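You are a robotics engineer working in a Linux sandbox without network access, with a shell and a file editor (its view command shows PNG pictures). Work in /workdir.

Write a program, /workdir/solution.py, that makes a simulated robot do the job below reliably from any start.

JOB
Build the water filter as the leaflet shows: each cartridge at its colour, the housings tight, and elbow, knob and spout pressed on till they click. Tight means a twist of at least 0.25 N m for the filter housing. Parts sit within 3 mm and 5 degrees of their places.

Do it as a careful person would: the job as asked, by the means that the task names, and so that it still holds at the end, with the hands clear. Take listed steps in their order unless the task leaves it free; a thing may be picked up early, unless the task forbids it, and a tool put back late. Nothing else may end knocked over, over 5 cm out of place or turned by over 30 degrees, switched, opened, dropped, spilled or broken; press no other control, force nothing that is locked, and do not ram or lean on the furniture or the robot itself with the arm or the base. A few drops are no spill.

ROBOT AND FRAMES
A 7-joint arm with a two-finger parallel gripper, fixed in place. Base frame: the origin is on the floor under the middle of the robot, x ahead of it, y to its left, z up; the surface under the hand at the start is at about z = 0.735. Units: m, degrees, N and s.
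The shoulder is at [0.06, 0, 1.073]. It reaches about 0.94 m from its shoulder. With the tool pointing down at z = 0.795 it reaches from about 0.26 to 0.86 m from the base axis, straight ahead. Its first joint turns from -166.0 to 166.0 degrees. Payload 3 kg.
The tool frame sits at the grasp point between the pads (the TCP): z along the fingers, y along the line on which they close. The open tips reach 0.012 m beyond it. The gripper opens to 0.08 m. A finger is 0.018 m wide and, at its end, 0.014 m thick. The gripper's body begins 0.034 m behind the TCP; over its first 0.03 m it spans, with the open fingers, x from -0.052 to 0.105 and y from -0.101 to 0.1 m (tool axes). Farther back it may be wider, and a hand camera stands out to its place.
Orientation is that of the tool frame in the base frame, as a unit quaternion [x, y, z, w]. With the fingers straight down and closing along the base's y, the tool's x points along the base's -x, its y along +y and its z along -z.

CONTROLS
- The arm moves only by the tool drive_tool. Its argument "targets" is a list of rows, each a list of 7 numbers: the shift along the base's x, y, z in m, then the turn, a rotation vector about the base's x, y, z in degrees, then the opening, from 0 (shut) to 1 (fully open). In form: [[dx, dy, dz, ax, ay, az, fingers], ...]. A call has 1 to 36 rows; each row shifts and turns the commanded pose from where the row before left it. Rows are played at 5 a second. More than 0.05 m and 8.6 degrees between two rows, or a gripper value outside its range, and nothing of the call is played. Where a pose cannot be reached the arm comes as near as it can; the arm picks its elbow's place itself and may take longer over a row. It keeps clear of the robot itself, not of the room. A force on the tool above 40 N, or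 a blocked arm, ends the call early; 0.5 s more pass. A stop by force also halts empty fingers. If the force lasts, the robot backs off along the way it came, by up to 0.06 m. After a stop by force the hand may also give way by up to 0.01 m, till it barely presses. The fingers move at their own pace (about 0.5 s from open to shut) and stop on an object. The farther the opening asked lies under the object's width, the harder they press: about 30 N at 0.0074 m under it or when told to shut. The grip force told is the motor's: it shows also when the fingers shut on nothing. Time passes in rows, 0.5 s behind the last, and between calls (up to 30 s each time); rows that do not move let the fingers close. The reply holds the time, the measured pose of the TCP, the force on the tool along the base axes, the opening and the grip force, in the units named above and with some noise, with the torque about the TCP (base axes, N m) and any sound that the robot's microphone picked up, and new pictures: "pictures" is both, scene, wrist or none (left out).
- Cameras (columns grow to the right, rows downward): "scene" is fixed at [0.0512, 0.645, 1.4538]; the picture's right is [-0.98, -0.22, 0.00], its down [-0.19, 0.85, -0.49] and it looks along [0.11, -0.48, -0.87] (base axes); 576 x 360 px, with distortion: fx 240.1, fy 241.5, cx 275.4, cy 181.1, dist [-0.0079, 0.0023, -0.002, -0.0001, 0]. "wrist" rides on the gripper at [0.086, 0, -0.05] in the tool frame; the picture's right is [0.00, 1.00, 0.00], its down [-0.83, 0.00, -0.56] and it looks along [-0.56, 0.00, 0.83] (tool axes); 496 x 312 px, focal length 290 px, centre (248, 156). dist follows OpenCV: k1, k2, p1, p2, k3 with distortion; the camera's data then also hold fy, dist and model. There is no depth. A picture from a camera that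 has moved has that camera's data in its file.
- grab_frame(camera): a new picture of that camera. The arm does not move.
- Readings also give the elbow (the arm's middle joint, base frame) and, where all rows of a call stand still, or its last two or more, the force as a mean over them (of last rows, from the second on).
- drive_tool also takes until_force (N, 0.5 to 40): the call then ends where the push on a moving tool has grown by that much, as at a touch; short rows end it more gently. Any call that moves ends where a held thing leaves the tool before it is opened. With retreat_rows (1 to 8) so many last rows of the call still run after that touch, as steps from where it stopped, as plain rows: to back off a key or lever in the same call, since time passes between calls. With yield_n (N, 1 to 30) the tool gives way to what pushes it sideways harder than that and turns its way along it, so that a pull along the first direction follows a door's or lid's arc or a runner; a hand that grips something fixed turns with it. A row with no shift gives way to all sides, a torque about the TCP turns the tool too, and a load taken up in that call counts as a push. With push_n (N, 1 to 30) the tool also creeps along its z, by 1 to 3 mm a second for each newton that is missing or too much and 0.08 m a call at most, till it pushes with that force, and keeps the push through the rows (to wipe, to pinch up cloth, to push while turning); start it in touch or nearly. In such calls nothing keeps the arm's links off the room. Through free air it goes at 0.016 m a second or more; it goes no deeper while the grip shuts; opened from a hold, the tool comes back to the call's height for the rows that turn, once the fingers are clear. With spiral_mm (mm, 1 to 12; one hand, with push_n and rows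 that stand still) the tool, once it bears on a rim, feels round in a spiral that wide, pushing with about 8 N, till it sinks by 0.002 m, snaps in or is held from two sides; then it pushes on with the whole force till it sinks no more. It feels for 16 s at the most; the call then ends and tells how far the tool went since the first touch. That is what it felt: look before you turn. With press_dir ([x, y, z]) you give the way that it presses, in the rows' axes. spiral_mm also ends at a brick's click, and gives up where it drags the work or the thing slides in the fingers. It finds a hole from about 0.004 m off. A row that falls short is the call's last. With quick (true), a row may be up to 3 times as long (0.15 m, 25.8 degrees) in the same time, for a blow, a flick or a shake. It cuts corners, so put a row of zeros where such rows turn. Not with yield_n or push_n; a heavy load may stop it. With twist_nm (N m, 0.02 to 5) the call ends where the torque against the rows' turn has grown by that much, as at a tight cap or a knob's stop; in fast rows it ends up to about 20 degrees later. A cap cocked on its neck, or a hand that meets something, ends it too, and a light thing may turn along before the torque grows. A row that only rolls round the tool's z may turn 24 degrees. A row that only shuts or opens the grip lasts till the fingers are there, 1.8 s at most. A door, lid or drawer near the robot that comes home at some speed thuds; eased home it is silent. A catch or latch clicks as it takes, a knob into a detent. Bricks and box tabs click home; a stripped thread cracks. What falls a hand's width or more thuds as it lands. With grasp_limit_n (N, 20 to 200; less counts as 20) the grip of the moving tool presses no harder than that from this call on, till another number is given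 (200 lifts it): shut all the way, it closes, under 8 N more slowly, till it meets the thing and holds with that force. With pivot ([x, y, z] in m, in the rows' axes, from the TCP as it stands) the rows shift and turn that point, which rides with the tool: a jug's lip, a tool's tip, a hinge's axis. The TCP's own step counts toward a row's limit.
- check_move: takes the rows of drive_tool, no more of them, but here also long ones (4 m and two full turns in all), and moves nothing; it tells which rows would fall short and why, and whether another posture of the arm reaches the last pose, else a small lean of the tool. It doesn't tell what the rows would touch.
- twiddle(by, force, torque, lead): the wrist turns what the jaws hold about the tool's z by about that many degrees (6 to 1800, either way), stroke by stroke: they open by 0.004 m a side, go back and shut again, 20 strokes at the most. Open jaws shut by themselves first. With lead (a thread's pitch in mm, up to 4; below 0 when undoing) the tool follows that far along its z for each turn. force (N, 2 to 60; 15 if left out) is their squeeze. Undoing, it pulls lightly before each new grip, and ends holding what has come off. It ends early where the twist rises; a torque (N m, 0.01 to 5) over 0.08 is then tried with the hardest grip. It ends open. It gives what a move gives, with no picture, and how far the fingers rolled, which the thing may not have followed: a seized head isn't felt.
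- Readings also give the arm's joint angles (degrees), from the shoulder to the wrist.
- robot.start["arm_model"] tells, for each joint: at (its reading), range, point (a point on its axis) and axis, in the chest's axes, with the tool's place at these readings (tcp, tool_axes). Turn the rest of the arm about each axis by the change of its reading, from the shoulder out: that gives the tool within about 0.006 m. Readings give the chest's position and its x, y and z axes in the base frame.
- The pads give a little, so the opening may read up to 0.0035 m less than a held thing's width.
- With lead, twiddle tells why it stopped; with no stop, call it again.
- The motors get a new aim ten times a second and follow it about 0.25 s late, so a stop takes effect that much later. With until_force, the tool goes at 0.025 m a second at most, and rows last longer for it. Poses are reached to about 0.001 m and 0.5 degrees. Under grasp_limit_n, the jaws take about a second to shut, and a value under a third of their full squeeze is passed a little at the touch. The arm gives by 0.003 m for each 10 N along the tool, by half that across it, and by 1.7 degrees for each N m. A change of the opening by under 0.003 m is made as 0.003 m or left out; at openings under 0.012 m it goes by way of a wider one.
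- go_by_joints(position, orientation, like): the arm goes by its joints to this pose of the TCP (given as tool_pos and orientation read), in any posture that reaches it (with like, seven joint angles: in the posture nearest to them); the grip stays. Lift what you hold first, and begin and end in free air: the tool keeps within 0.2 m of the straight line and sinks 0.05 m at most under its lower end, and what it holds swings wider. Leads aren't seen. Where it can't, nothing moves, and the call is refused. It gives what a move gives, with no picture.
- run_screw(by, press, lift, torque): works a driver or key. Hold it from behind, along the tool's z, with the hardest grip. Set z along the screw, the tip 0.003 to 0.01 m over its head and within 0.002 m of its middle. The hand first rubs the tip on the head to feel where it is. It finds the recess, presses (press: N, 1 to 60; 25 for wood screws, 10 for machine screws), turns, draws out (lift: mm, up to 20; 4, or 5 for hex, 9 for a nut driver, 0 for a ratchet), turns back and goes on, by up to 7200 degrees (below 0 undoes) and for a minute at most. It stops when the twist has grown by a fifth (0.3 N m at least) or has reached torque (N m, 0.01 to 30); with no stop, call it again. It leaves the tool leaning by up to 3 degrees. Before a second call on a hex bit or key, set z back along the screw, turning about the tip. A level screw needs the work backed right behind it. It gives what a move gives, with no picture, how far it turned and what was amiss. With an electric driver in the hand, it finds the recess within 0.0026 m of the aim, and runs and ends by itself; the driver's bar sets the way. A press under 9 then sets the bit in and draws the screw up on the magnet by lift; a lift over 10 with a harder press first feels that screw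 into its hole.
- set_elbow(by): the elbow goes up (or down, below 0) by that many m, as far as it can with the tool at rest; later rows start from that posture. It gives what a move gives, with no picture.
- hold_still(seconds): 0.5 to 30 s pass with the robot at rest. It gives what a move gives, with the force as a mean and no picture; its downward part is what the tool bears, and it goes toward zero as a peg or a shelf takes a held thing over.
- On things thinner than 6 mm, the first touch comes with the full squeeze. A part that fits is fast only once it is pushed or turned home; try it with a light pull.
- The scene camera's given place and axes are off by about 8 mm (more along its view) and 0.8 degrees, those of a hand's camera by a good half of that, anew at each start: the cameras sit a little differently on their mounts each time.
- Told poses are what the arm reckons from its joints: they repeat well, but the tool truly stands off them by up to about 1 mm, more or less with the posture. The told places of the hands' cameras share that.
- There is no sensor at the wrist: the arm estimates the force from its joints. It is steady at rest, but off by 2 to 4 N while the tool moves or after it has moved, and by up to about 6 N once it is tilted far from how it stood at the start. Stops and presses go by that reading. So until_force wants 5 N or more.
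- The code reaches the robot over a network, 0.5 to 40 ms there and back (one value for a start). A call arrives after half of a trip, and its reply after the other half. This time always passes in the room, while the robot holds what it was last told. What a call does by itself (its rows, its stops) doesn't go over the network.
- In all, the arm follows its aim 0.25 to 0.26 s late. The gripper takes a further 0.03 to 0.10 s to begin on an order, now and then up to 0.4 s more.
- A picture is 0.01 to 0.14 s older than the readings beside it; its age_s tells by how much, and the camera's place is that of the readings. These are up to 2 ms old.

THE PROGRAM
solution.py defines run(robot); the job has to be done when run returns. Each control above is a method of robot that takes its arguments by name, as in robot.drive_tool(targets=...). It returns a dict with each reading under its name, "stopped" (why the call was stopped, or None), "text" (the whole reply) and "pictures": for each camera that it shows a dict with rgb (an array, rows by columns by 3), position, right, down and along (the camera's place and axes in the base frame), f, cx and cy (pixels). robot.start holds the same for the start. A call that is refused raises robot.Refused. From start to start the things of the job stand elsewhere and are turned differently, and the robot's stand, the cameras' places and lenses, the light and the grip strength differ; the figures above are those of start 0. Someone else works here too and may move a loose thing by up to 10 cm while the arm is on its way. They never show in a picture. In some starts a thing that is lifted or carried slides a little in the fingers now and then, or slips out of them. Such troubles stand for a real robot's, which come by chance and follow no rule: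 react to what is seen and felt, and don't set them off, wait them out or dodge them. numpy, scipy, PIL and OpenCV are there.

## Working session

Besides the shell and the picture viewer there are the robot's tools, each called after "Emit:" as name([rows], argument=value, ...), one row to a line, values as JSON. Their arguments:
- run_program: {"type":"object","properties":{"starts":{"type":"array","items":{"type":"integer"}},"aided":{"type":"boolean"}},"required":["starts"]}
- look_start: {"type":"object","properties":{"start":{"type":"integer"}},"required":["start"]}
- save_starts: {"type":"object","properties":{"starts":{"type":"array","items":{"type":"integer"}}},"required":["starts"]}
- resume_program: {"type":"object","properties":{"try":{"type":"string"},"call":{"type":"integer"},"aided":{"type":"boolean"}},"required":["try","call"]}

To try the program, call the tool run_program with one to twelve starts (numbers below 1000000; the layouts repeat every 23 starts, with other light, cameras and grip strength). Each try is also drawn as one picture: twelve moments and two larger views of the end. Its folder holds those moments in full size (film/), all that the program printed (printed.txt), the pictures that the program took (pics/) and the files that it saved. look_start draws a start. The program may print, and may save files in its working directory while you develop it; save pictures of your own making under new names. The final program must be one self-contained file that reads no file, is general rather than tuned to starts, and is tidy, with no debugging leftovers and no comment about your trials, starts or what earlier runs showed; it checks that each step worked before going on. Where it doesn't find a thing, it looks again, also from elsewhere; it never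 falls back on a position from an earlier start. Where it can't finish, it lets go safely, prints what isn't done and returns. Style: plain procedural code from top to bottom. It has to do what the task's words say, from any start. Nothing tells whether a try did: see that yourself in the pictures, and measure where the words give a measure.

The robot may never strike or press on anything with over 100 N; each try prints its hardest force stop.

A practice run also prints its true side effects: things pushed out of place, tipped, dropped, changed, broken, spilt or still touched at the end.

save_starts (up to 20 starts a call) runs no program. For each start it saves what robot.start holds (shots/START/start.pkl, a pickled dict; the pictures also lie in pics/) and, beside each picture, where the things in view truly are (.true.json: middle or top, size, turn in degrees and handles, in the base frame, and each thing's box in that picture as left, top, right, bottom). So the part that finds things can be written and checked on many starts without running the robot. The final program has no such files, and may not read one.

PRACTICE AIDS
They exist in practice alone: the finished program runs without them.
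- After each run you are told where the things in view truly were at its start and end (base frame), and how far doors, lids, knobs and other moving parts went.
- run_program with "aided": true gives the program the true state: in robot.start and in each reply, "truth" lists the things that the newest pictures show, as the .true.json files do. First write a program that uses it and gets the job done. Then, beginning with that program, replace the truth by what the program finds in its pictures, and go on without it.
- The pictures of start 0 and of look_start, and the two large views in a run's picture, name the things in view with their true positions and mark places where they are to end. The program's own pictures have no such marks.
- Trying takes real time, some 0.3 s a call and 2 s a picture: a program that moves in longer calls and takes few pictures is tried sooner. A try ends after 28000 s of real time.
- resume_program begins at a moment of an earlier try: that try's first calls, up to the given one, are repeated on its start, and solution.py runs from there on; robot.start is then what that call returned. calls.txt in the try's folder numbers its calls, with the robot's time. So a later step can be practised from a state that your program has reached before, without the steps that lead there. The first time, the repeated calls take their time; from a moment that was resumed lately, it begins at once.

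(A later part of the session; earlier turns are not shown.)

```bash
cd /workdir && cat src/70_planning.py src/80_handling.py
```

```text
# ---------------------------------------------------------------------------- planning

KEYED = ('elbow', 'spout')


def holds(places, yaws, tilts, width, backs=(0,), cost=0.0, steepest=-1, frame=np.eye(4)):
    """Ways to hold a part; those that lean no more than steepest will do for fitting it."""
    return [{'pose': shift(*place) @ frame @ turn(z=yaw) @ turn(y=tilt) @ DOWN @ shift(z=-back), 'width': width,
             'cost': cost + back / 10, 'final': abs(tilt) <= steepest}
            for place in places for yaw in yaws for tilt in tilts for back in backs]


def ways_to_hold(kind):
    near, far = range(-25, 26, 5), [tilt for tilt in range(-140, 141, 10) if abs(tilt) > 25]
    if kind == 'seal':
        return [grip for back in (1, 6, 10) for grip in holds([(0, 0, 3)], [0], range(-80, 81, 5), 55, [back], back / 4, 25)]
    if kind in CARTRIDGES:
        return (holds([(0, 0, 79)], [0], [*near, *far], 33.4, (0, 4), steepest=40) +
                holds([(0, 0, 64), (0, 0, 49), (0, 0, 18)], [0], far, 33.4, (0, 4), cost=0.2))
    if kind == 'housing':
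        return (holds([(0, 0, 103)], [0], near, 52, steepest=25) +
                holds([(0, 0, 92), (0, 0, 33)], [0], far, 52, (0, 5), cost=0.6) +
                holds([(0, 0, 11)], [0], [tilt for tilt in far if abs(tilt) > 90], 57, (0, 5), cost=1) +
                holds([(0, 0, 75), (0, 0, 58)], [0], far, 52, (0, 5)))
    if kind == 'knob':
        return (holds([(0, 0, 14.5), (0, 0, 16.5)], [0], range(-40, 41, 5), 26.4, steepest=40) +
                holds([(0, 0, 10), (0, 0, 16)], [0], far, 26.4, (0, 4), cost=1))
    if kind == 'elbow':
        yaws = [side + yaw for side in (0, 180) for yaw in range(-30, 31, 10)]
        return (holds([(0, 0, 24.5)], yaws, range(-55, 56, 5), 26, steepest=55) +
                holds([(-5.5, 0, 23.6)], (-90, 90), range(-120, 121, 5), 37, (1, 4), cost=0.5) +
                holds([(0, 0, 15.5)], (0, 180), range(-30, 31, 10), 31, (2.5, 4), cost=0.5, frame=turn(x=90)) +
                holds([(0, 0, 15.5)], (0, 180), range(-30, 31, 10), 31, (2.5, 4), cost=0.5, frame=turn(x=-90)))
    arc = [(0, -35 + 35 * np.cos(a), 130 + 35 * np.sin(a)) for a in np.radians((70, 90))]
    return holds(arc, (-90, 90), range(-35, 36, 5), 10, steepest=35)


def grips_for(kind):
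    """The ways to hold a part in which the hand doesn't foul it; one for fitting also has to show its foot."""
    grips, shape = [], SHAPES[kind]
    for grip in ways_to_hold(kind):
        pads = np.stack(grid((-9, -4, 0, 4, 9), np.array([-1, 1]) * (grip['width'] / 2 + 2), range(-20, 13, 4)), 1)
        palm, fingers = [gaps(carry(grip['pose'], points), shape).min() for points in (BODY_POINTS, pads)]
        camera = grip['pose'] @ CAMERA_MOUNT
        foot = (shape[0]['half'][0] + 1) * unit(camera[:3, 3] * [1, 1, 0])
        shown = angle_between(foot - camera[:3, 3], camera[:3, 2]) < 25.5 and not hidden(camera[:3, 3], foot[None], shape, 0)[0]
        if palm > 4.5 and fingers > 0.1:
            grips.append(dict(grip, final=grip['final'] and (shown or kind == 'elbow')))
    return {key: np.array([grip[key] for grip in grips]) for key in grips[0]}


def raised(tools, distance):
    """Tool poses drawn back as nearly upward as the part between the fingers allows."""
    closing = tools[..., :3, 1]
    return shift(*(distance * unit(UP - closing[..., 2:] * closing)).T) @ tools


def on_rest(job, part):
    """Whether a part is a seal that lies flat on the rails of its rest."""
    return part['kind'] == 'seal' and upright(part) and gaps(middle_of(part), solids_of([first_of(job, 'rest')])) < 6


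def in_the_way(job, part):
    """What the hand has to miss when it grips a part; lying parts count as thinner, since they roll aside."""
    rolling = [thing for thing in things_but(job, part) if thing['kind'] in LENGTHS and abs(thing['pose'][2, 2]) < 0.3]
    thinner = [dict(solid, half=(solid['half'][0] - 2.5, solid['half'][1])) for solid in solids_of(rolling)]
    return obstacles(job, part, *rolling, on_rest(job, part) and first_of(job, 'rest')) + thinner


def efforts(tools, widths, solids, lift):
    """How awkward it is to grip or let go at each tool pose and to rise from it; infinite where it can't be done."""
    shape, widths = tools.shape[:-2], np.broadcast_to(widths, tools.shape[:-2]).ravel()
    tools = tools.reshape(-1, 4, 4)
    tilt, slope = angle_between(tools[:, :3, 2], -UP), np.abs(tools[:, 2, 1])
    load = np.maximum(strain(tools), strain(shift(z=lift) @ tools))
    costs = np.full(len(tools), np.inf)
    for width in np.unique(widths):
        chosen = np.flatnonzero((widths == width) & (load < 0.95) & (tilt < 95) & (slope < 0.5))
        tips = np.vstack([finger_points(width + 7), finger_points(width)])
        if len(chosen):
            fingers = clearance(tools[chosen], solids, tips)
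            chosen, fingers = chosen[fingers > 0.7], fingers[fingers > 0.7]
        if len(chosen):
            body = np.min([clearance(raised(tools[chosen], d), solids, BODY_POINTS) for d in (0, 40)], 0)
            costs[chosen] = np.where(body > 3.5, 1.5 * ramp(body, 14, 3) + ramp(fingers, 5, 0), np.inf)
    costs += 2 * load ** 2 + (tilt / 60) ** 2 + 4 * slope + np.abs(posture(tools)['roll']) / 400
    return costs.reshape(shape)


def alike_poses(kind, pose):
    """All the poses in which a part would look the same."""
    if kind in KEYED:
        return pose[None]
    if abs(pose[2, 2]) < 0.998:
        pose = pose @ turn(z=heading(pose[2, :3]))
    poses = pose @ SPINS
    return np.vstack([poses, poses @ shift(z=LENGTHS[kind]) @ turn(x=180)]) if kind in (*CARTRIDGES, 'seal') else poses


def free_spots(job, part):
    """Level, open places on the board or the table before it, the handiest first."""
    spots = carry(first_of(job, 'board')['pose'], np.stack(grid(np.arange(-400, 401, 40), np.arange(-290, 100, 30), [0]), 1))
    around = spots[:, None] + 65 * SPINS[::4, :3, 0]
    heights = ground_height(job, around.reshape(-1, 3)).reshape(len(spots), -1)
    spots[:, 2], around[..., 2] = heights[:, 0], heights
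    masks = [view['free'] for view in job['survey']]
    wood = belief(job, job['survey'], masks, 'pine', around).min(1)
    room = gaps(spots, solids_of(things_but(job, part, first_of(job, 'board'))))
    usable = (np.ptp(heights, axis=1) < 1) & (room > 70) & ((heights[:, 0] > TABLE) | (wood > 0.35))
    costs = np.abs(np.hypot(*(spots - SHOULDER)[:, :2].T) - 520) - 2 * np.minimum(room, 190)
    chosen = []
    for spot in spots[usable][np.argsort(costs[usable])]:
        if all(np.linalg.norm(spot - other) > 130 for other in chosen):
            chosen.append(spot)
    return chosen[:3]


def stops_for(job, part, spot):
    """Lots of poses in which a part can be put down at a spot, the best lot first; alike poses share a row."""
    if part['kind'] == 'spout':
        return [(first_of(job, 'stand')['pose'] @ shift(z=12.5) @ SPINS)[:, None]]
    ways = [shift(*spot) @ way for way in resting_ways(part['kind'])[:1 if part['kind'] == 'seal' else 3]]
    if part['kind'] == 'elbow':
        on_rim = [ways[0][::2] @ shift(z=2.7) @ turn(x=lean) for lean in (-12, 12)]
        return [poses[:, None] for poses in (ways[0], np.vstack(on_rim), np.vstack(ways[1:])[::2])]
    return [(ways[0] @ SPINS)[None]] + [way[::2, None] @ turn(z=[0, 180]) for way in ways[1:]]


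def plan_move(job, part, seat, lift):
    """The best way to bring a part to its seat, or else to a stop from which it can be taken further; or None."""
    kind, solids, rest = part['kind'], in_the_way(job, part), first_of(job, 'rest')['pose']
    pose = shift(*part['pose'][:3, 3]) @ turn(z=heading(rest[:3, 0])) if on_rest(job, part) else part['pose']
    grips, poses = grips_for(kind), alike_poses(kind, pose)
    tools, widths, final = poses[:, None] @ grips['pose'], grips['width'], grips['final']
    picking = efforts(tools, widths, solids, 40) + grips['cost']
    if on_rest(job, part):
        fingers = carry(inverse(rest) @ tools, finger_points(widths[0]))
        picking[((np.abs(fingers[..., 1]) > RAIL_GAP / 2) & (fingers[..., 2] < RAIL_TOP)).any(-1)] = np.inf
    for miss in part['misses']:
        picking += 2 * (separation(tools.reshape(-1, 4, 4), miss) < 12).reshape(picking.shape)
    if not np.isfinite(picking).any():
        return None
    seats = alike_poses(kind, seat)[:len(SPINS)]
    placing = np.full((len(seats), len(final)), np.inf)
    placing[:, final] = efforts(seats[:, None] @ grips['pose'][final], widths[final], solids, lift)
    ahead, goals, direct, tables = placing.min(0), seats[placing.argmin(0)], final.copy(), []
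    for stops in [stops for spot in free_spots(job, part) for stops in stops_for(job, part, spot)]:
        if (picking + ahead).min() < 6 + 5 * len(tables):
            break
        tables.append((stops, efforts(stops[:, :, None] @ grips['pose'], widths, solids, 40)))
        for stops, table in tables * 3:
            onward = (table + grips['cost'] + ahead).min((1, 2), keepdims=True)
            through = (table + onward + 2).reshape(-1, len(final))
            better = through.min(0) < ahead
            ahead[better], direct[better] = through.min(0)[better], False
            goals[better] = stops.reshape(-1, 4, 4)[through.argmin(0)[better]]
    spin, index = np.unravel_index(np.argmin(picking + ahead), picking.shape)
    plan = {'cost': picking[spin, index] + ahead[index], 'part': part, 'pose': poses[spin], 'tool': tools[spin, index],
            'width': widths[index], 'goal': goals[index], 'direct': direct[index]}
    return plan if np.isfinite(plan['cost']) else None


# ---------------------------------------------------------------------------- handling parts

TOUCH = 7.0
PEEK = 10.0


def lowest_point(part):
    return min(skin(piece, 0.01)[:, 2].min() for piece in solids_of([part]))


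def opening_for(job, part, tool, width):
    """The widest opening around a part that the things next to it leave room for."""
    solids, plays = in_the_way(job, part), (22, 16, 11, 7)
    rooms = [clearance(tool[None], solids, finger_points(width + play))[0] for play in plays]
    return width + next(play for play, room in zip(plays, rooms) if room >= min(rooms[-1] - 0.5, 7))


def standoff(job, part, tool):
    """How far the tool has to be raised for the fingers to pass well over a part."""
    top = max(skin(piece, 0.01)[:, 2].max() for piece in solids_of([part]))
    return max(top - carry(tool, finger_points(job['opening']))[:, 2].min(), 0) + 18


def still_there(job, part):
    """Checks in a new picture, if the part is in view, that it hasn't been moved."""
    view, others, seen = take_picture(job), dict(job, things=things_but(job, part)), dict(part)
    if len(visible_outline(part, obstacles(job, part), view, camera_of(job, view))[0]) < 20:
        print('   still_there: not in view')  # DEBUG
        return True
    edges = fit(others, [view], [seen], [0.7, 0.7, 0.01, 0.01, 0.01, 0.01], (7, 5, 3, 2))[0]
    print('   still_there', round(edges, 2), round(rate(others, [view], seen), 2), middle_of(seen) - middle_of(part))  # DEBUG
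    return rate(others, [view], seen) > 0.06 and np.linalg.norm(middle_of(seen) - middle_of(part)) < 5


def let_go(job):
    """Opens the fingers and draws the hand up from the part."""
    part, dropped = job['held'], lost_hold(job)
    job['held'] = None
    if dropped:
        print('!! dropped', part['kind'], SPY.n)  # DEBUG
        place = middle_of(part)
        part['pose'] = shift(*place[:2], ground_height(job, place[None])[0])
    set_opening(job, opening_for(job, part, job['aim'], job['width']))
    move_straight(job, raised(job['aim'], standoff(job, part, job['aim'])), pace=12)


def round_a_post(job, part):
    """Whether a part is a seal that hangs round one of the base's posts."""
    x, y, z = carry(inverse(job['base']['pose']), middle_of(part))
    return part['kind'] == 'seal' and np.hypot(np.abs(x - np.array(BOSSES)).min(), y) < 19 and z < BOSS_TOP + 20


def pick_up(job, plan):
    """Grips a part as planned and lifts it; tells whether it is then held."""
    part, tool, width = plan['part'], plan['tool'], plan['width']
    set_opening(job, opening_for(job, part, tool, width))
    above = raised(tool, standoff(job, part, tool))
    if travel(job, above) and not still_there(job, part):
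        return False
    part['misses'].append(tool)
    if separation(tool_pose(job), above) > 5:
        print('!! pick_up: not reached', part['kind'], SPY.n)  # DEBUG
        return False
    move_straight(job, tool, pace=4, until_force=TOUCH)
    short = carry(inverse(tool_pose(job)), tool[:3, 3])
    if np.linalg.norm(short) > 2.5:
        print('!! pick_up: touched early', part['kind'], SPY.n, short, job['reply']['contact_force'])  # DEBUG
        move_straight(job, above, pace=12)
        return False
    set_opening(job, width + 1)
    reached, least = set_opening(job, 0), 0.4 * width if part['kind'] == 'seal' else width - 5
    print('   gripped', round(reached, 1), job['reply']['gripper_force'])  # DEBUG
    lift = (plan['pose'][:3, 2] if part['kind'] == 'spout' else UP) * (11 if round_a_post(job, part) else 32)
    job.update(held=part, grip=shift(short[0], 0, short[2]) @ inverse(tool) @ plan['pose'], width=width)
    if not least < reached < width + 4 or move_straight(job, shift(*lift) @ job['aim'], 8, until_force=15):
        print('!! pick_up: bad grip', part['kind'], SPY.n, reached, job['reply']['stopped'])  # DEBUG
        let_go(job)
        return False
    part.update(misses=[], fast=False)
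    return not lost_hold(job)


def measure_grip(job, views):
    """Takes from pictures how the held part really sits between the fingers; it may have slid or swung."""
    part, tool = job['held'], views[-1]['tool']
    views, supple = [dict(view, tool=tool) for view in views], part['kind'] == 'seal'
    part['pose'] = before = tool @ job['grip']
    edges = edge_merit(job, views, part)

    def merit(poses):
        colours = likeness(job, views, [view['free'] for view in views], part['kind'], poses, 2)
        sunk = np.maximum(before[2, 3] - poses[:, 2, 3], 0)
        change = np.minimum((0.004 if supple else 0.012) * separation(shift(z=sunk) @ poses, before), 0.25)
        return edges(poses) + 0.5 * colours - 0.003 * sunk - change
    sink, swing = grid(np.arange(0, 25, 1.5), np.arange(-60, 61, 3))
    poses = shift(z=-sink) @ tool @ turn(y=swing) @ job['grip']
    slid = dict(part, pose=poses[np.argmax(merit(poses))])
    polish(slid, merit, [2.5, 0.2, 2.5, 2 * supple, 5 if supple else 2, 0], tool, 300)
    gain = np.diff(merit(np.array([before, slid['pose']])))[0]
    if gain > (0.3 if part['kind'] in ('knob', 'elbow') else 0.06):
        part['pose'] = slid['pose']
    leeway = [1.5, 0.3, 1.5, 2, 4, 0.1] if supple else [0.4, 0.15, 0.6, 0.2, 0.4, 0.2]
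    found = fit(job, views, [part], leeway, (2.5, 2, 1.5), [tool])[0]
    print('   measure_grip', round(found, 2), 'gain', round(gain, 2), *step_between(inverse(tool) @ before, inverse(tool) @ part['pose']), _held_err(job, views))  # DEBUG
    job['grip'] = inverse(tool) @ part['pose']


def tool_for(job, pose, height=0.0):
    """The tool pose that holds the part at a height over a pose."""
    return shift(z=height) @ pose @ inverse(job['grip'])


def lower(job, goal, height, force=TOUCH, pace=2.0):
    """Lowers the held part towards a height over a pose till it touches; tells the height that it got to."""
    move_straight(job, tool_for(job, goal, height), pace=pace, until_force=force)
    print('   lower', round(job['held']['pose'][2, 3] - goal[2, 3], 1), job['held']['pose'][:2, 3] - goal[:2, 3], job['reply']['contact_force'], (job['reply']['stopped'] or '')[:150])  # DEBUG
    return job['held']['pose'][2, 3] - goal[2, 3]


def sink_and_look(job, goal, height):
    """Lowers the held part to a height over a pose; gives two pictures of it, before different backgrounds."""
    views = []
    for level in (height + PEEK, height):
        if job['held']['pose'][2, 3] - goal[2, 3] > level + 2:
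            lower(job, goal, level, pace=5)
        views.append(take_picture(job))
    return views


def reachable(job, tool):
    """Whether the hand, as it grips now, can take up a pose."""
    points = np.vstack([BODY_POINTS, finger_points(job['width'])])
    return strain(tool) < 1.1 and clearance(tool[None], obstacles(job), points)[0] > -1


def put_down(job, goal):
    """Sets the held part down at a free place and lets go of it; tells whether that worked."""
    if not travel(job, tool_for(job, goal, 45 + PEEK)):
        return False
    views = sink_and_look(job, goal, 45)
    if lost_hold(job):
        return False
    if job['held']['kind'] != 'seal':
        measure_grip(job, views)
    if not reachable(job, tool_for(job, goal)) or move_straight(job, tool_for(job, goal, 40), pace=10):
        return False
    if lower(job, goal, 8, pace=5) < 10:
        lower(job, goal, -8)
    if lost_hold(job) or not job['reply']['stopped']:
        return False
    let_go(job)
    return True


def put_aside(job):
    """Frees the hand: sets the held part down at a free place, or else right below where it is."""
    part = job['held']
    for stops in [stops for spot in free_spots(job, part) for stops in stops_for(job, part, spot)]:
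        goals = stops.reshape(-1, 4, 4)
        costs = efforts(goals @ inverse(job['grip']), job['width'], obstacles(job), 35)
        if lost_hold(job) or np.isfinite(costs.min()) and put_down(job, goals[np.argmin(costs)]):
            break
    if job['held'] and not lost_hold(job):
        move_straight(job, shift(z=TABLE - lowest_point(part) - 5) @ job['aim'], pace=3, until_force=TOUCH)
    if job['held']:
        let_go(job)
```

```bash
cd /workdir && cat src/85_fitting.py src/90_run.py src/dev.py build.sh
```

```text
# ---------------------------------------------------------------------------- fitting parts to the base

SEAT_HEIGHTS = {'seal': SLAB, 'housing': 40.0, 'elbow': SLAB, 'knob': SLAB, 'spout': SLAB, **dict.fromkeys(CARTRIDGES, BOSS_TOP)}
# Heights of a part's foot over its seat: where it is checked on the way down, where it has entered, where it is let go.
WAYS_DOWN = {'seal': ((54, 24), 13.5, 13), 'housing': ((124, 22), 16, 7.5), 'elbow': ((23,), 9.5, 0),
             'knob': ((20,), 7, 0), 'spout': ((28,), 13, 0), **dict.fromkeys(CARTRIDGES, ((34,), 11, 0))}
SNAPPING = ('elbow', 'knob', 'spout')
FEELERS = [(0, 0), (1.4, 0), (-1.4, 0), (0, 1.4), (0, -1.4), (2.8, 0), (-2.8, 0), (1.5, 1.8), (-1.5, -1.8), (1.5, -1.8),
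           (-1.5, 1.8), (4.2, 0), (-4.2, 0)]
THREAD_PITCH, THREAD_ANGLE, TIGHT = 3.0, 1080.0, 0.4


def base_seen(job, views):
    """The base's pose as pictures show it; None if they don't show it about where it was thought to be."""
    seen, others = dict(job['base']), dict(job, things=things_but(job, job['base']))
    edges = fit(others, views, [seen], [1, 1, 0.2, 0.01, 0.01, 0.3], (5, 3, 2, 1.5))[0]
    print('   base_seen', round(edges, 2), *step_between(job['base']['pose'], seen['pose']))  # DEBUG
    return seen['pose'] if edges > 0.35 and separation(seen['pose'], job['base']['pose']) < 4 else None


def centre_on_stub(job, view, goal):
    """A pose on the base, shifted to where a close picture shows the stub or boss that it is meant for."""
    pieces = [dict(piece, edges='top' if piece['colour'] == 'white' else 'sides foot top') for piece in SHAPES['base'][1:]
              if np.linalg.norm((job['base']['pose'] @ piece['pose'] - goal)[:2, 3]) < 10]
    stub = dict(job['base'], shape=pieces[:1])
    edges = fit(dict(job, things=[]), [view], [stub], [1, 1, 0.01, 0.01, 0.01, 0.01], (5, 3, 2, 1.5))[0]
    print('   stub', round(edges, 2), step_between(job['base']['pose'], stub['pose'])[0])  # DEBUG
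    return stub['pose'] @ inverse(job['base']['pose']) @ goal if edges > 0.45 else goal


def line_up(job, seat, wary):
    """Brings the held part to just over its seat, checking the grip and the base; gives the pose to aim at, or None."""
    part, kind = job['held'], job['held']['kind']
    heights, _, release = WAYS_DOWN[kind]
    goals = alike_poses(kind, job['base']['pose'] @ seat)[:len(SPINS)]
    goal = goals[np.argmin(efforts(tool_for(job, goals, release), job['width'], obstacles(job), heights[0] - release))]
    threaded = round_a_post(job, part) and np.linalg.norm((part['pose'] - goal)[:2, 3]) < 30
    if not reachable(job, tool_for(job, goal, release)) or not travel(job, tool_for(job, goal, heights[int(threaded)] + PEEK)):
        print('!! line_up: not got there', kind, SPY.n)  # DEBUG
        return None
    for height in heights[int(threaded):]:
        views = sink_and_look(job, goal, height)
        if lost_hold(job):
            return None
        if kind != 'seal' or height < heights[0]:
            measure_grip(job, views)
        if wary and height == heights[0] and base_seen(job, [past_held(job, view) for view in views]) is None:
            print('!! base not seen', kind, SPY.n)  # DEBUG
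            locate(job, job['base'])
            return None
        if kind in (*SNAPPING, 'seal') and height == heights[0]:
            goal = centre_on_stub(job, past_held(job, views[-1]), goal)
        if not reachable(job, tool_for(job, goal, release)):
            print('!! line_up: not reachable after measuring', kind, SPY.n)  # DEBUG
            return None
        if part['pose'][2, 3] - goal[2, 3] < height - 4:
            rise(job, height - (part['pose'] - goal)[2, 3])
        move_straight(job, tool_for(job, goal, height), pace=5)
    return goal


def over_rim(job, goal):
    """Lowers a seal a little way over its boss, and looks that it has stayed level, as it does if it clears the rim."""
    stopped_at = lower(job, goal, 13.5)
    measure_grip(job, [take_picture(job)])
    return stopped_at < 15.5 and angle_between(job['held']['pose'][:3, 2], goal[:3, 2]) < 4


def feel_in(job, goal):
    """Lowers the held part onto its stub, trying places close by if it lands on the rim; gives the pose that took it."""
    kind = job['held']['kind']
    heights, entered, release = WAYS_DOWN[kind]
    across = turn(z=heading(job['aim'][:3, 1]) - 90)
    for number, offset in enumerate(FEELERS):
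        trial = shift(*carry(across, (*offset, 0))) @ goal
        if number:
            rise(job, max(heights[-1] - 2 - (job['held']['pose'] - goal)[2, 3], 4))
            move_straight(job, tool_for(job, trial, heights[-1] - 2))
        if (kind != 'seal' or over_rim(job, trial)) and lower(job, trial, release - 7) < entered:
            return None if lost_hold(job) else trial
        if lost_hold(job):
            break
    return None


def press_home(job, goal):
    """Presses the held part down till it clicks."""
    for force in (22, 30, 36):
        if 'snap' not in job['sounds'] and not lost_hold(job):
            lower(job, goal, -16, force, pace=1.0)
    job['held']['fast'] = 'snap' in job['sounds']
    return job['held']['fast']


def insert(job, seat):
    """Puts the held part on its seat, and presses it on if it has to click; tells whether that worked."""
    for attempt in range(3):
        job['sounds'] = ''
        goal = line_up(job, seat, attempt == 0)
        goal = goal if goal is None else feel_in(job, goal)
        if goal is not None and (job['held']['kind'] not in SNAPPING or press_home(job, goal)):
            return True
        print('!! insert failed', job['held']['kind'], SPY.n)  # DEBUG
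        if lost_hold(job) or rise(job, 8 if round_a_post(job, job['held']) else 25, until_force=15):
            break
    return False


def plan_stroke(job, housing, axis):
    """The grip and the angles, from first to last, of the longest stroke with which a housing can be turned."""
    angles, tilts = np.arange(0, -720, -5), np.arange(-24, 25, 4)
    grips = shift(z=103) @ turn(y=tilts) @ DOWN
    costs = efforts((axis @ turn(z=angles[:72]))[:, None] @ grips, 56, obstacles(job, housing), 10)
    strokes = []
    for grip, tilt, column in zip(grips, tilts, np.tile(costs, (2, 1)).T):
        for first in range(72):
            count = min(np.argmax(np.r_[column[first:], np.inf] > 2.6), 29)
            rolls = posture(axis @ turn(z=angles[first:first + max(count, 1)]) @ grip)['roll']
            if count > 4 and np.abs(np.diff(rolls)).max() < 30:
                strokes.append((5 * count - 2 * abs(tilt) - 20 * column[first:first + count].mean(), grip,
                                angles[first], angles[first + count - 1]))
    return max(strokes, key=lambda stroke: stroke[0])[1:] if strokes else None


def screw(job, angle, pace):
    """Turns the hand clockwise down the thread till the twist rises; tells how far it turned."""
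    before, count = job['aim'], int(np.ceil(angle / pace))
    drive(job, [(-UP * angle / count * THREAD_PITCH / 360, -UP * angle / count)] * count, twist_nm=TIGHT)
    return -step_between(before, job['aim'])[1][2]


def screw_tight(job, housing, seat):
    """Screws a housing down stroke by stroke, till two grips in a row meet the twist; tells whether it got tight."""
    axis = job['base']['pose'] @ seat
    stroke = plan_stroke(job, housing, axis)
    if stroke is None:
        return False
    grip, first, last = stroke
    print('   stroke', first, last, grip[:3, 2])  # DEBUG
    start, turned, stops = axis @ turn(z=first) @ grip, 0.0, 0
    set_opening(job, 64)
    if not travel(job, shift(z=55) @ start):
        return False
    blocked = move_straight(job, shift(z=THREAD_ANGLE * THREAD_PITCH / 360) @ start, pace=5, until_force=TOUCH)
    while not blocked and stops < 2 and turned < THREAD_ANGLE + 720 and abs(set_opening(job, 0) - 52) < 4:
        quick = 0 if stops else np.clip(THREAD_ANGLE - 25 - turned, 0, first - last)
        done = screw(job, quick, 7) if quick else 0
        if not (quick and job['reply']['stopped']) and quick < first - last:
            done += screw(job, first - last - quick, 1.5 if turned < THREAD_ANGLE + 60 else 2.5)
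        turned += done
        met = 'torque' in (job['reply']['stopped'] or '')
        stops = met * (1 + stops * (done < 15))
        print('   turned', round(turned), job['reply']['torque'], job['reply']['contact_force'], (job['reply']['stopped'] or '')[:60])  # DEBUG
        set_opening(job, 64)
        trust_readings(job, 0.2)
        if stops < 2:
            blocked = move_straight(job, shift(z=max(THREAD_ANGLE - turned, 0) * THREAD_PITCH / 360) @ start)
    set_opening(job, 64)
    rise(job, 50)
    housing['fast'] = stops == 2
    return housing['fast']


def sits_on(part, place, highest=3.0):
    """Whether a part stands at a place, square and turned the right way, and no higher over it than highest."""
    pose = min(alike_poses(part['kind'], part['pose']), key=lambda pose: np.abs(pose - place).sum())
    x, y, z = carry(inverse(place), pose[:3, 3])
    askew = [angle_between(pose[:3, axis], place[:3, axis]) for axis in ((0, 2) if part['kind'] in KEYED else (2,))]
    return np.hypot(x, y) < 2.8 and -6 < z < highest and max(askew) < 4.5


def inspect(job, part, seat):
    """Looks whether a part sits well on its seat, and leaves it with the pose in which it is seen."""
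    kind, base = part['kind'], job['base']
    part['pose'] = base['pose'] @ seat
    views = observe(job, part, 300 if LENGTHS[kind] > 50 else 220, 2, carry(part['pose'], UP * min(LENGTHS[kind] / 2, 60)))
    seen = base_seen(job, views)
    seen = base['pose'] if seen is None else seen
    base['pose'] = shift(*0.4 * (seen - base['pose'])[:2, 3]) @ base['pose']
    place, starts = seen @ seat, list(shift(z=[0, 6, 12]))
    if kind == 'seal':
        starts += list(shift(z=11) @ SPINS[::6] @ turn(y=20))
    options, others = [dict(part, pose=place @ start) for start in starts], dict(job, things=things_but(job, part))
    scores = np.array([fit(others, views, [option], [0.7, 0.7, 3, 1.5, 1.5, 4], (6, 4, 3, 2, 1.5), [place])[0] for option in options])
    best = np.argmax(scores - 0.04 * (np.arange(len(scores)) > 0))
    part['pose'] = options[best]['pose']
    print('   inspect', scores, round(rate(job, views, part), 2), *step_between(place, part['pose']))  # DEBUG
    return scores[best] > 0.45 and sits_on(part, place)


def join_base(job, part, seat):
    """From now on a fitted part counts as a piece of the base."""
    firm = part['kind'] in ('housing', 'knob', 'elbow')
    pieces = [dict(piece, pose=seat @ piece['pose'], edges=piece['edges'] * firm) for piece in part['shape']]
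    job['base']['shape'] = job['base']['shape'] + pieces
    job['things'] = things_but(job, part)


# ---------------------------------------------------------------------------- the job

STEPS = ([('seal', x, 0) for x in BOSSES], [(kind, x, 0) for kind, x in zip(CARTRIDGES, BOSSES)],
         [('housing', x, 0) for x in BOSSES], [('elbow', -157, 0)], [('knob', 157, -27)], [('spout', 157, 24)])


def seat_of(task):
    kind, x, y = task
    return shift(x, y, SEAT_HEIGHTS[kind])


def plan_task(job, task, part):
    heights, _, release = WAYS_DOWN[task[0]]
    return plan_move(job, part, job['base']['pose'] @ seat_of(task) @ shift(z=release), heights[0] - release)


def task_for(job, tasks, part):
    """The first of the tasks for a part's kind, unless the part already stands over the seat of another."""
    place = carry(inverse(job['base']['pose']), middle_of(part))[:2]
    return min((task for task in tasks if task[0] == part['kind']), key=lambda task: np.hypot(*(place - task[1:])) > 19)


def easiest(job, tasks):
    """Of the loose parts for some tasks, the one that is easiest to fit now."""
    def trouble(part):
        task = task_for(job, tasks, part)
        plan, way = plan_task(job, task, part), carry(job['base']['pose'], (*task[1:], 0)) - middle_of(part)
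        return (plan['cost'] if plan else 100) + np.linalg.norm(way) / 100 + 50 * part['failures']
    return min((thing for thing in job['things'] if any(thing['kind'] == task[0] for task in tasks)), key=trouble)


def bring(job, plan, seat):
    """Carries out a plan, which leaves the hand empty; tells whether the part is then on its seat."""
    arrived = False
    if pick_up(job, plan):
        if plan['direct']:
            arrived = insert(job, seat)
        else:
            put_down(job, plan['goal'])
    if arrived:
        let_go(job)
    elif job['held']:
        put_aside(job)
    return arrived


def install(job, tasks, part):
    """Finds a part, takes it to a seat by way of any stops that it needs, and checks it there; gives the task done."""
    kind = part['kind']
    for _ in range(8):
        if not locate(job, part):
            break
        task = task_for(job, tasks, part)
        seat = seat_of(task)
        if sits_on(part, job['base']['pose'] @ seat) and (part['fast'] or kind not in (*SNAPPING, 'housing')):
            return task
        if kind != 'housing' or not sits_on(part, job['base']['pose'] @ seat, 12):
            plan = plan_task(job, task, part)
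            show_plan(job, task, part, plan)  # DEBUG
            if plan is None:
                break
            if not bring(job, plan, seat):
                continue
        firm = kind != 'housing' or screw_tight(job, part, seat)
        if inspect(job, part, seat) and firm:
            return task
        print('!! not well', kind, SPY.n, firm)  # DEBUG
    return None


def build(job):
    """Does the steps in their order, and strikes each task off when it is done."""
    if not survey(job):
        return
    for tasks in job['steps']:
        failures = 0
        while tasks and failures < 4:
            part = easiest(job, tasks)
            task = install(job, tasks, part)
            if task:
                join_base(job, part, seat_of(task))
                tasks.remove(task)
            else:
                part['failures'] += 1
                failures += 1
        if tasks:
            return


def run(robot):
    job = {'robot': robot, 'reply': robot.start, 'opening': 80.0, 'held': None, 'sounds': '', 'mount': CAMERA_MOUNT,
           'things': [], 'steps': [list(step) for step in STEPS]}
    job['aim'] = home = tool_pose(job)
    try:
        build(job)
    except robot.Refused as refusal:
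        print('The robot refused a move:', refusal)
        if job['held']:
            put_aside(job)
    set_opening(job, 80)
    travel(job, home)
    left = [task[0] for tasks in job['steps'] for task in tasks]
    print('Not done: ' + ', '.join(left) if left else 'The water filter is built.')
# ---- development hook
import pickle as _pickle, traceback as _tb, time as _time
_run = run
np.set_printoptions(precision=2, suppress=True, linewidth=200)
class _Spy:
    def __init__(s, robot):
        s._r = robot; s.start = robot.start; s.Refused = robot.Refused; s.log = []; s.n = 0; s.truth = {}; s.last = robot.start; s.trace = open('trace.txt', 'w', buffering=1)
    def __getattr__(s, name):
        def call(**kw):
            r = getattr(s._r, name)(**kw); s.n += 1
            if 'tool_pos' in r: s.last = r
            if 'tool_pos' in r:
                rows = np.array(kw.get('targets', np.zeros((0, 7)))); tot = rows.sum(0)
                s.trace.write(f"{s.n} {len(rows)}r d{np.round(tot[:3]*1000,1)} a{np.round(tot[3:6],1)} o{rows[-1,6]*80 if len(rows) else 0:.0f} { {k:v for k,v in kw.items() if k!='targets'} or ''} -> p{np.round(np.array(r['tool_pos'])*1000,1)} q{np.round(r['joint angles']).astype(int)} f{r['contact_force']} w{r['gripper_width']*1000:.1f} g{r['gripper_force']} {(r['stopped'] or '')[:70]} {r.get('heard') or ''}\n")
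            if r.get('stopped') and 'until_force' not in kw and 'twist_nm' not in kw: print(f'   [call {s.n} {name} stopped: {r["stopped"][:200]}]', s.last['tool_pos'], s.last['joint angles'])
            if r.get('heard'): print(f'   [call {s.n} heard {r["heard"]}]')
            if r.get('pictures'):
                s.log.append(dict(call=s.n, t=s.last['t'], tool_pos=s.last['tool_pos'], orientation=s.last['orientation'], joints=s.last['joint angles'], width=s.last['gripper_width'], pictures=r['pictures'], truth=r.get('truth', [])))
            return r
        return call
def run(robot):
    global SPY
    SPY = _Spy(robot); t0 = _time.process_time()
    import contextlib
    with open('out.txt', 'w') as f, contextlib.redirect_stdout(f):
        try: _run(SPY) if not globals().get('RESUME') else _resume(SPY)
        except Exception: print('CRASH', _tb.format_exc())
    print(''.join(l[:420] for l in open('out.txt') if l.startswith(('CRASH', 'Not done', 'The water', '!!'))), end='')
    print('cpu', round(_time.process_time() - t0), 'calls', SPY.n, 'pictures', len(SPY.log), 't', SPY.last['t'])
    _pickle.dump(SPY.log, open('log.pkl', 'wb'))
_KIND={'filter base':'base','housing seal':'seal','sediment cartridge':'sediment','carbon cartridge':'carbon','mineral cartridge':'mineral','filter housing':'housing','spout':'spout','tap knob':'knob','inlet elbow':'elbow','seal rest':'rest','walnut pastry board':'board','spout stand':'stand'}
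_MID={'base':(0,0,36),'seal':(0,0,3),'sediment':(0,0,49),'carbon':(0,0,49),'mineral':(0,0,49),'housing':(0,0,61),'spout':(0,-31,85.5),'knob':(0,0,9.5),'elbow':(-5.5,0,16)}
def _err(th):
    T=[t for l in SPY.log[-3:] for t in l['truth'] if _KIND.get(t['name'])==th['kind']]
    if not T: return ''
    c=carry(th['pose'],_MID[th['kind']]); t=min(T[::-1],key=lambda t:np.linalg.norm(np.array(t['centre'])*1000-c))
    return f"err {c-np.array(t['centre'])*1000} yaw {wrap(heading(th['pose'][:3,0])-t['yaw']):.1f}"
def show_plan(job, task, part, plan):
    s=f"[{SPY.n} p{len(SPY.log)}] {task} at {middle_of(part).round()} {_err(part)} "
    if plan:
        g=inverse(plan['pose'])@plan['tool']
        s+=f"cost {plan['cost']:.1f} tilt {np.degrees(np.arctan2(g[2,0],-g[2,2])):.0f} h {g[2,3]:.0f} yaw {heading(g[:3,1])-90:.0f} "+('direct' if plan['direct'] else f"stop {plan['goal'][:3,3].round()} up {plan['goal'][2,2]:.2f}")
    print(s if plan else s+'NO PLAN')
    _pickle.dump({k:v for k,v in job.items() if k not in ('robot','reply','survey')},open(f'job{SPY.n}.pkl','wb'))
_HELD = []
def _held_err(job, views):
    part, tool = job['held'], views[-1]['tool']
    T = [t for t in SPY.log[-1]['truth'] if _KIND.get(t['name']) == part['kind'] and np.linalg.norm(np.array(t['centre']) * 1000 - tool[:3, 3]) < 110]
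    _HELD.append(dict(kind=part['kind'], grip=job['grip'], n=len(views), pic=len(SPY.log) - 1, call=SPY.n)); _pickle.dump(_HELD, open('held.pkl', 'wb'))
    if not T: return ''
    c = carry(part['pose'], _MID[part['kind']]); t = min(T, key=lambda t: np.linalg.norm(np.array(t['centre']) * 1000 - c))
    return f"ERR {(c - np.array(t['centre']) * 1000).round(1)} tilt {angle_between(part['pose'][:3, 2], UP):.0f}/{t['tilt']}"
def _resume(robot):
    global survey
    folder, call = RESUME; SPY.n = call
    state = _pickle.load(open(f'{folder}/job{call}.pkl', 'rb'))
    views = [read_picture(dict(l, gripper_width=l['width'])) for l in _pickle.load(open(state.get('source', folder) + '/log.pkl', 'rb'))[:12]]
    def survey(job):
        job.update(state, survey=views, source=state.get('source', folder)); return True
    _run(robot)
#!/bin/bash
cd /workdir
case $1 in
 final) cat src/[0-9]*.py | grep -v '# DEBUG' > solution.py;;
 dev) cat src/[0-9]*.py src/dev.py > solution.py;;
 resume) (cat src/[0-9]*.py src/dev.py; echo "RESUME = ('/workdir/runs/$2', $3)") > solution.py;;
 *) cat "$@" src/dev.py > solution.py;;
esac
python3 -m py_compile solution.py
```

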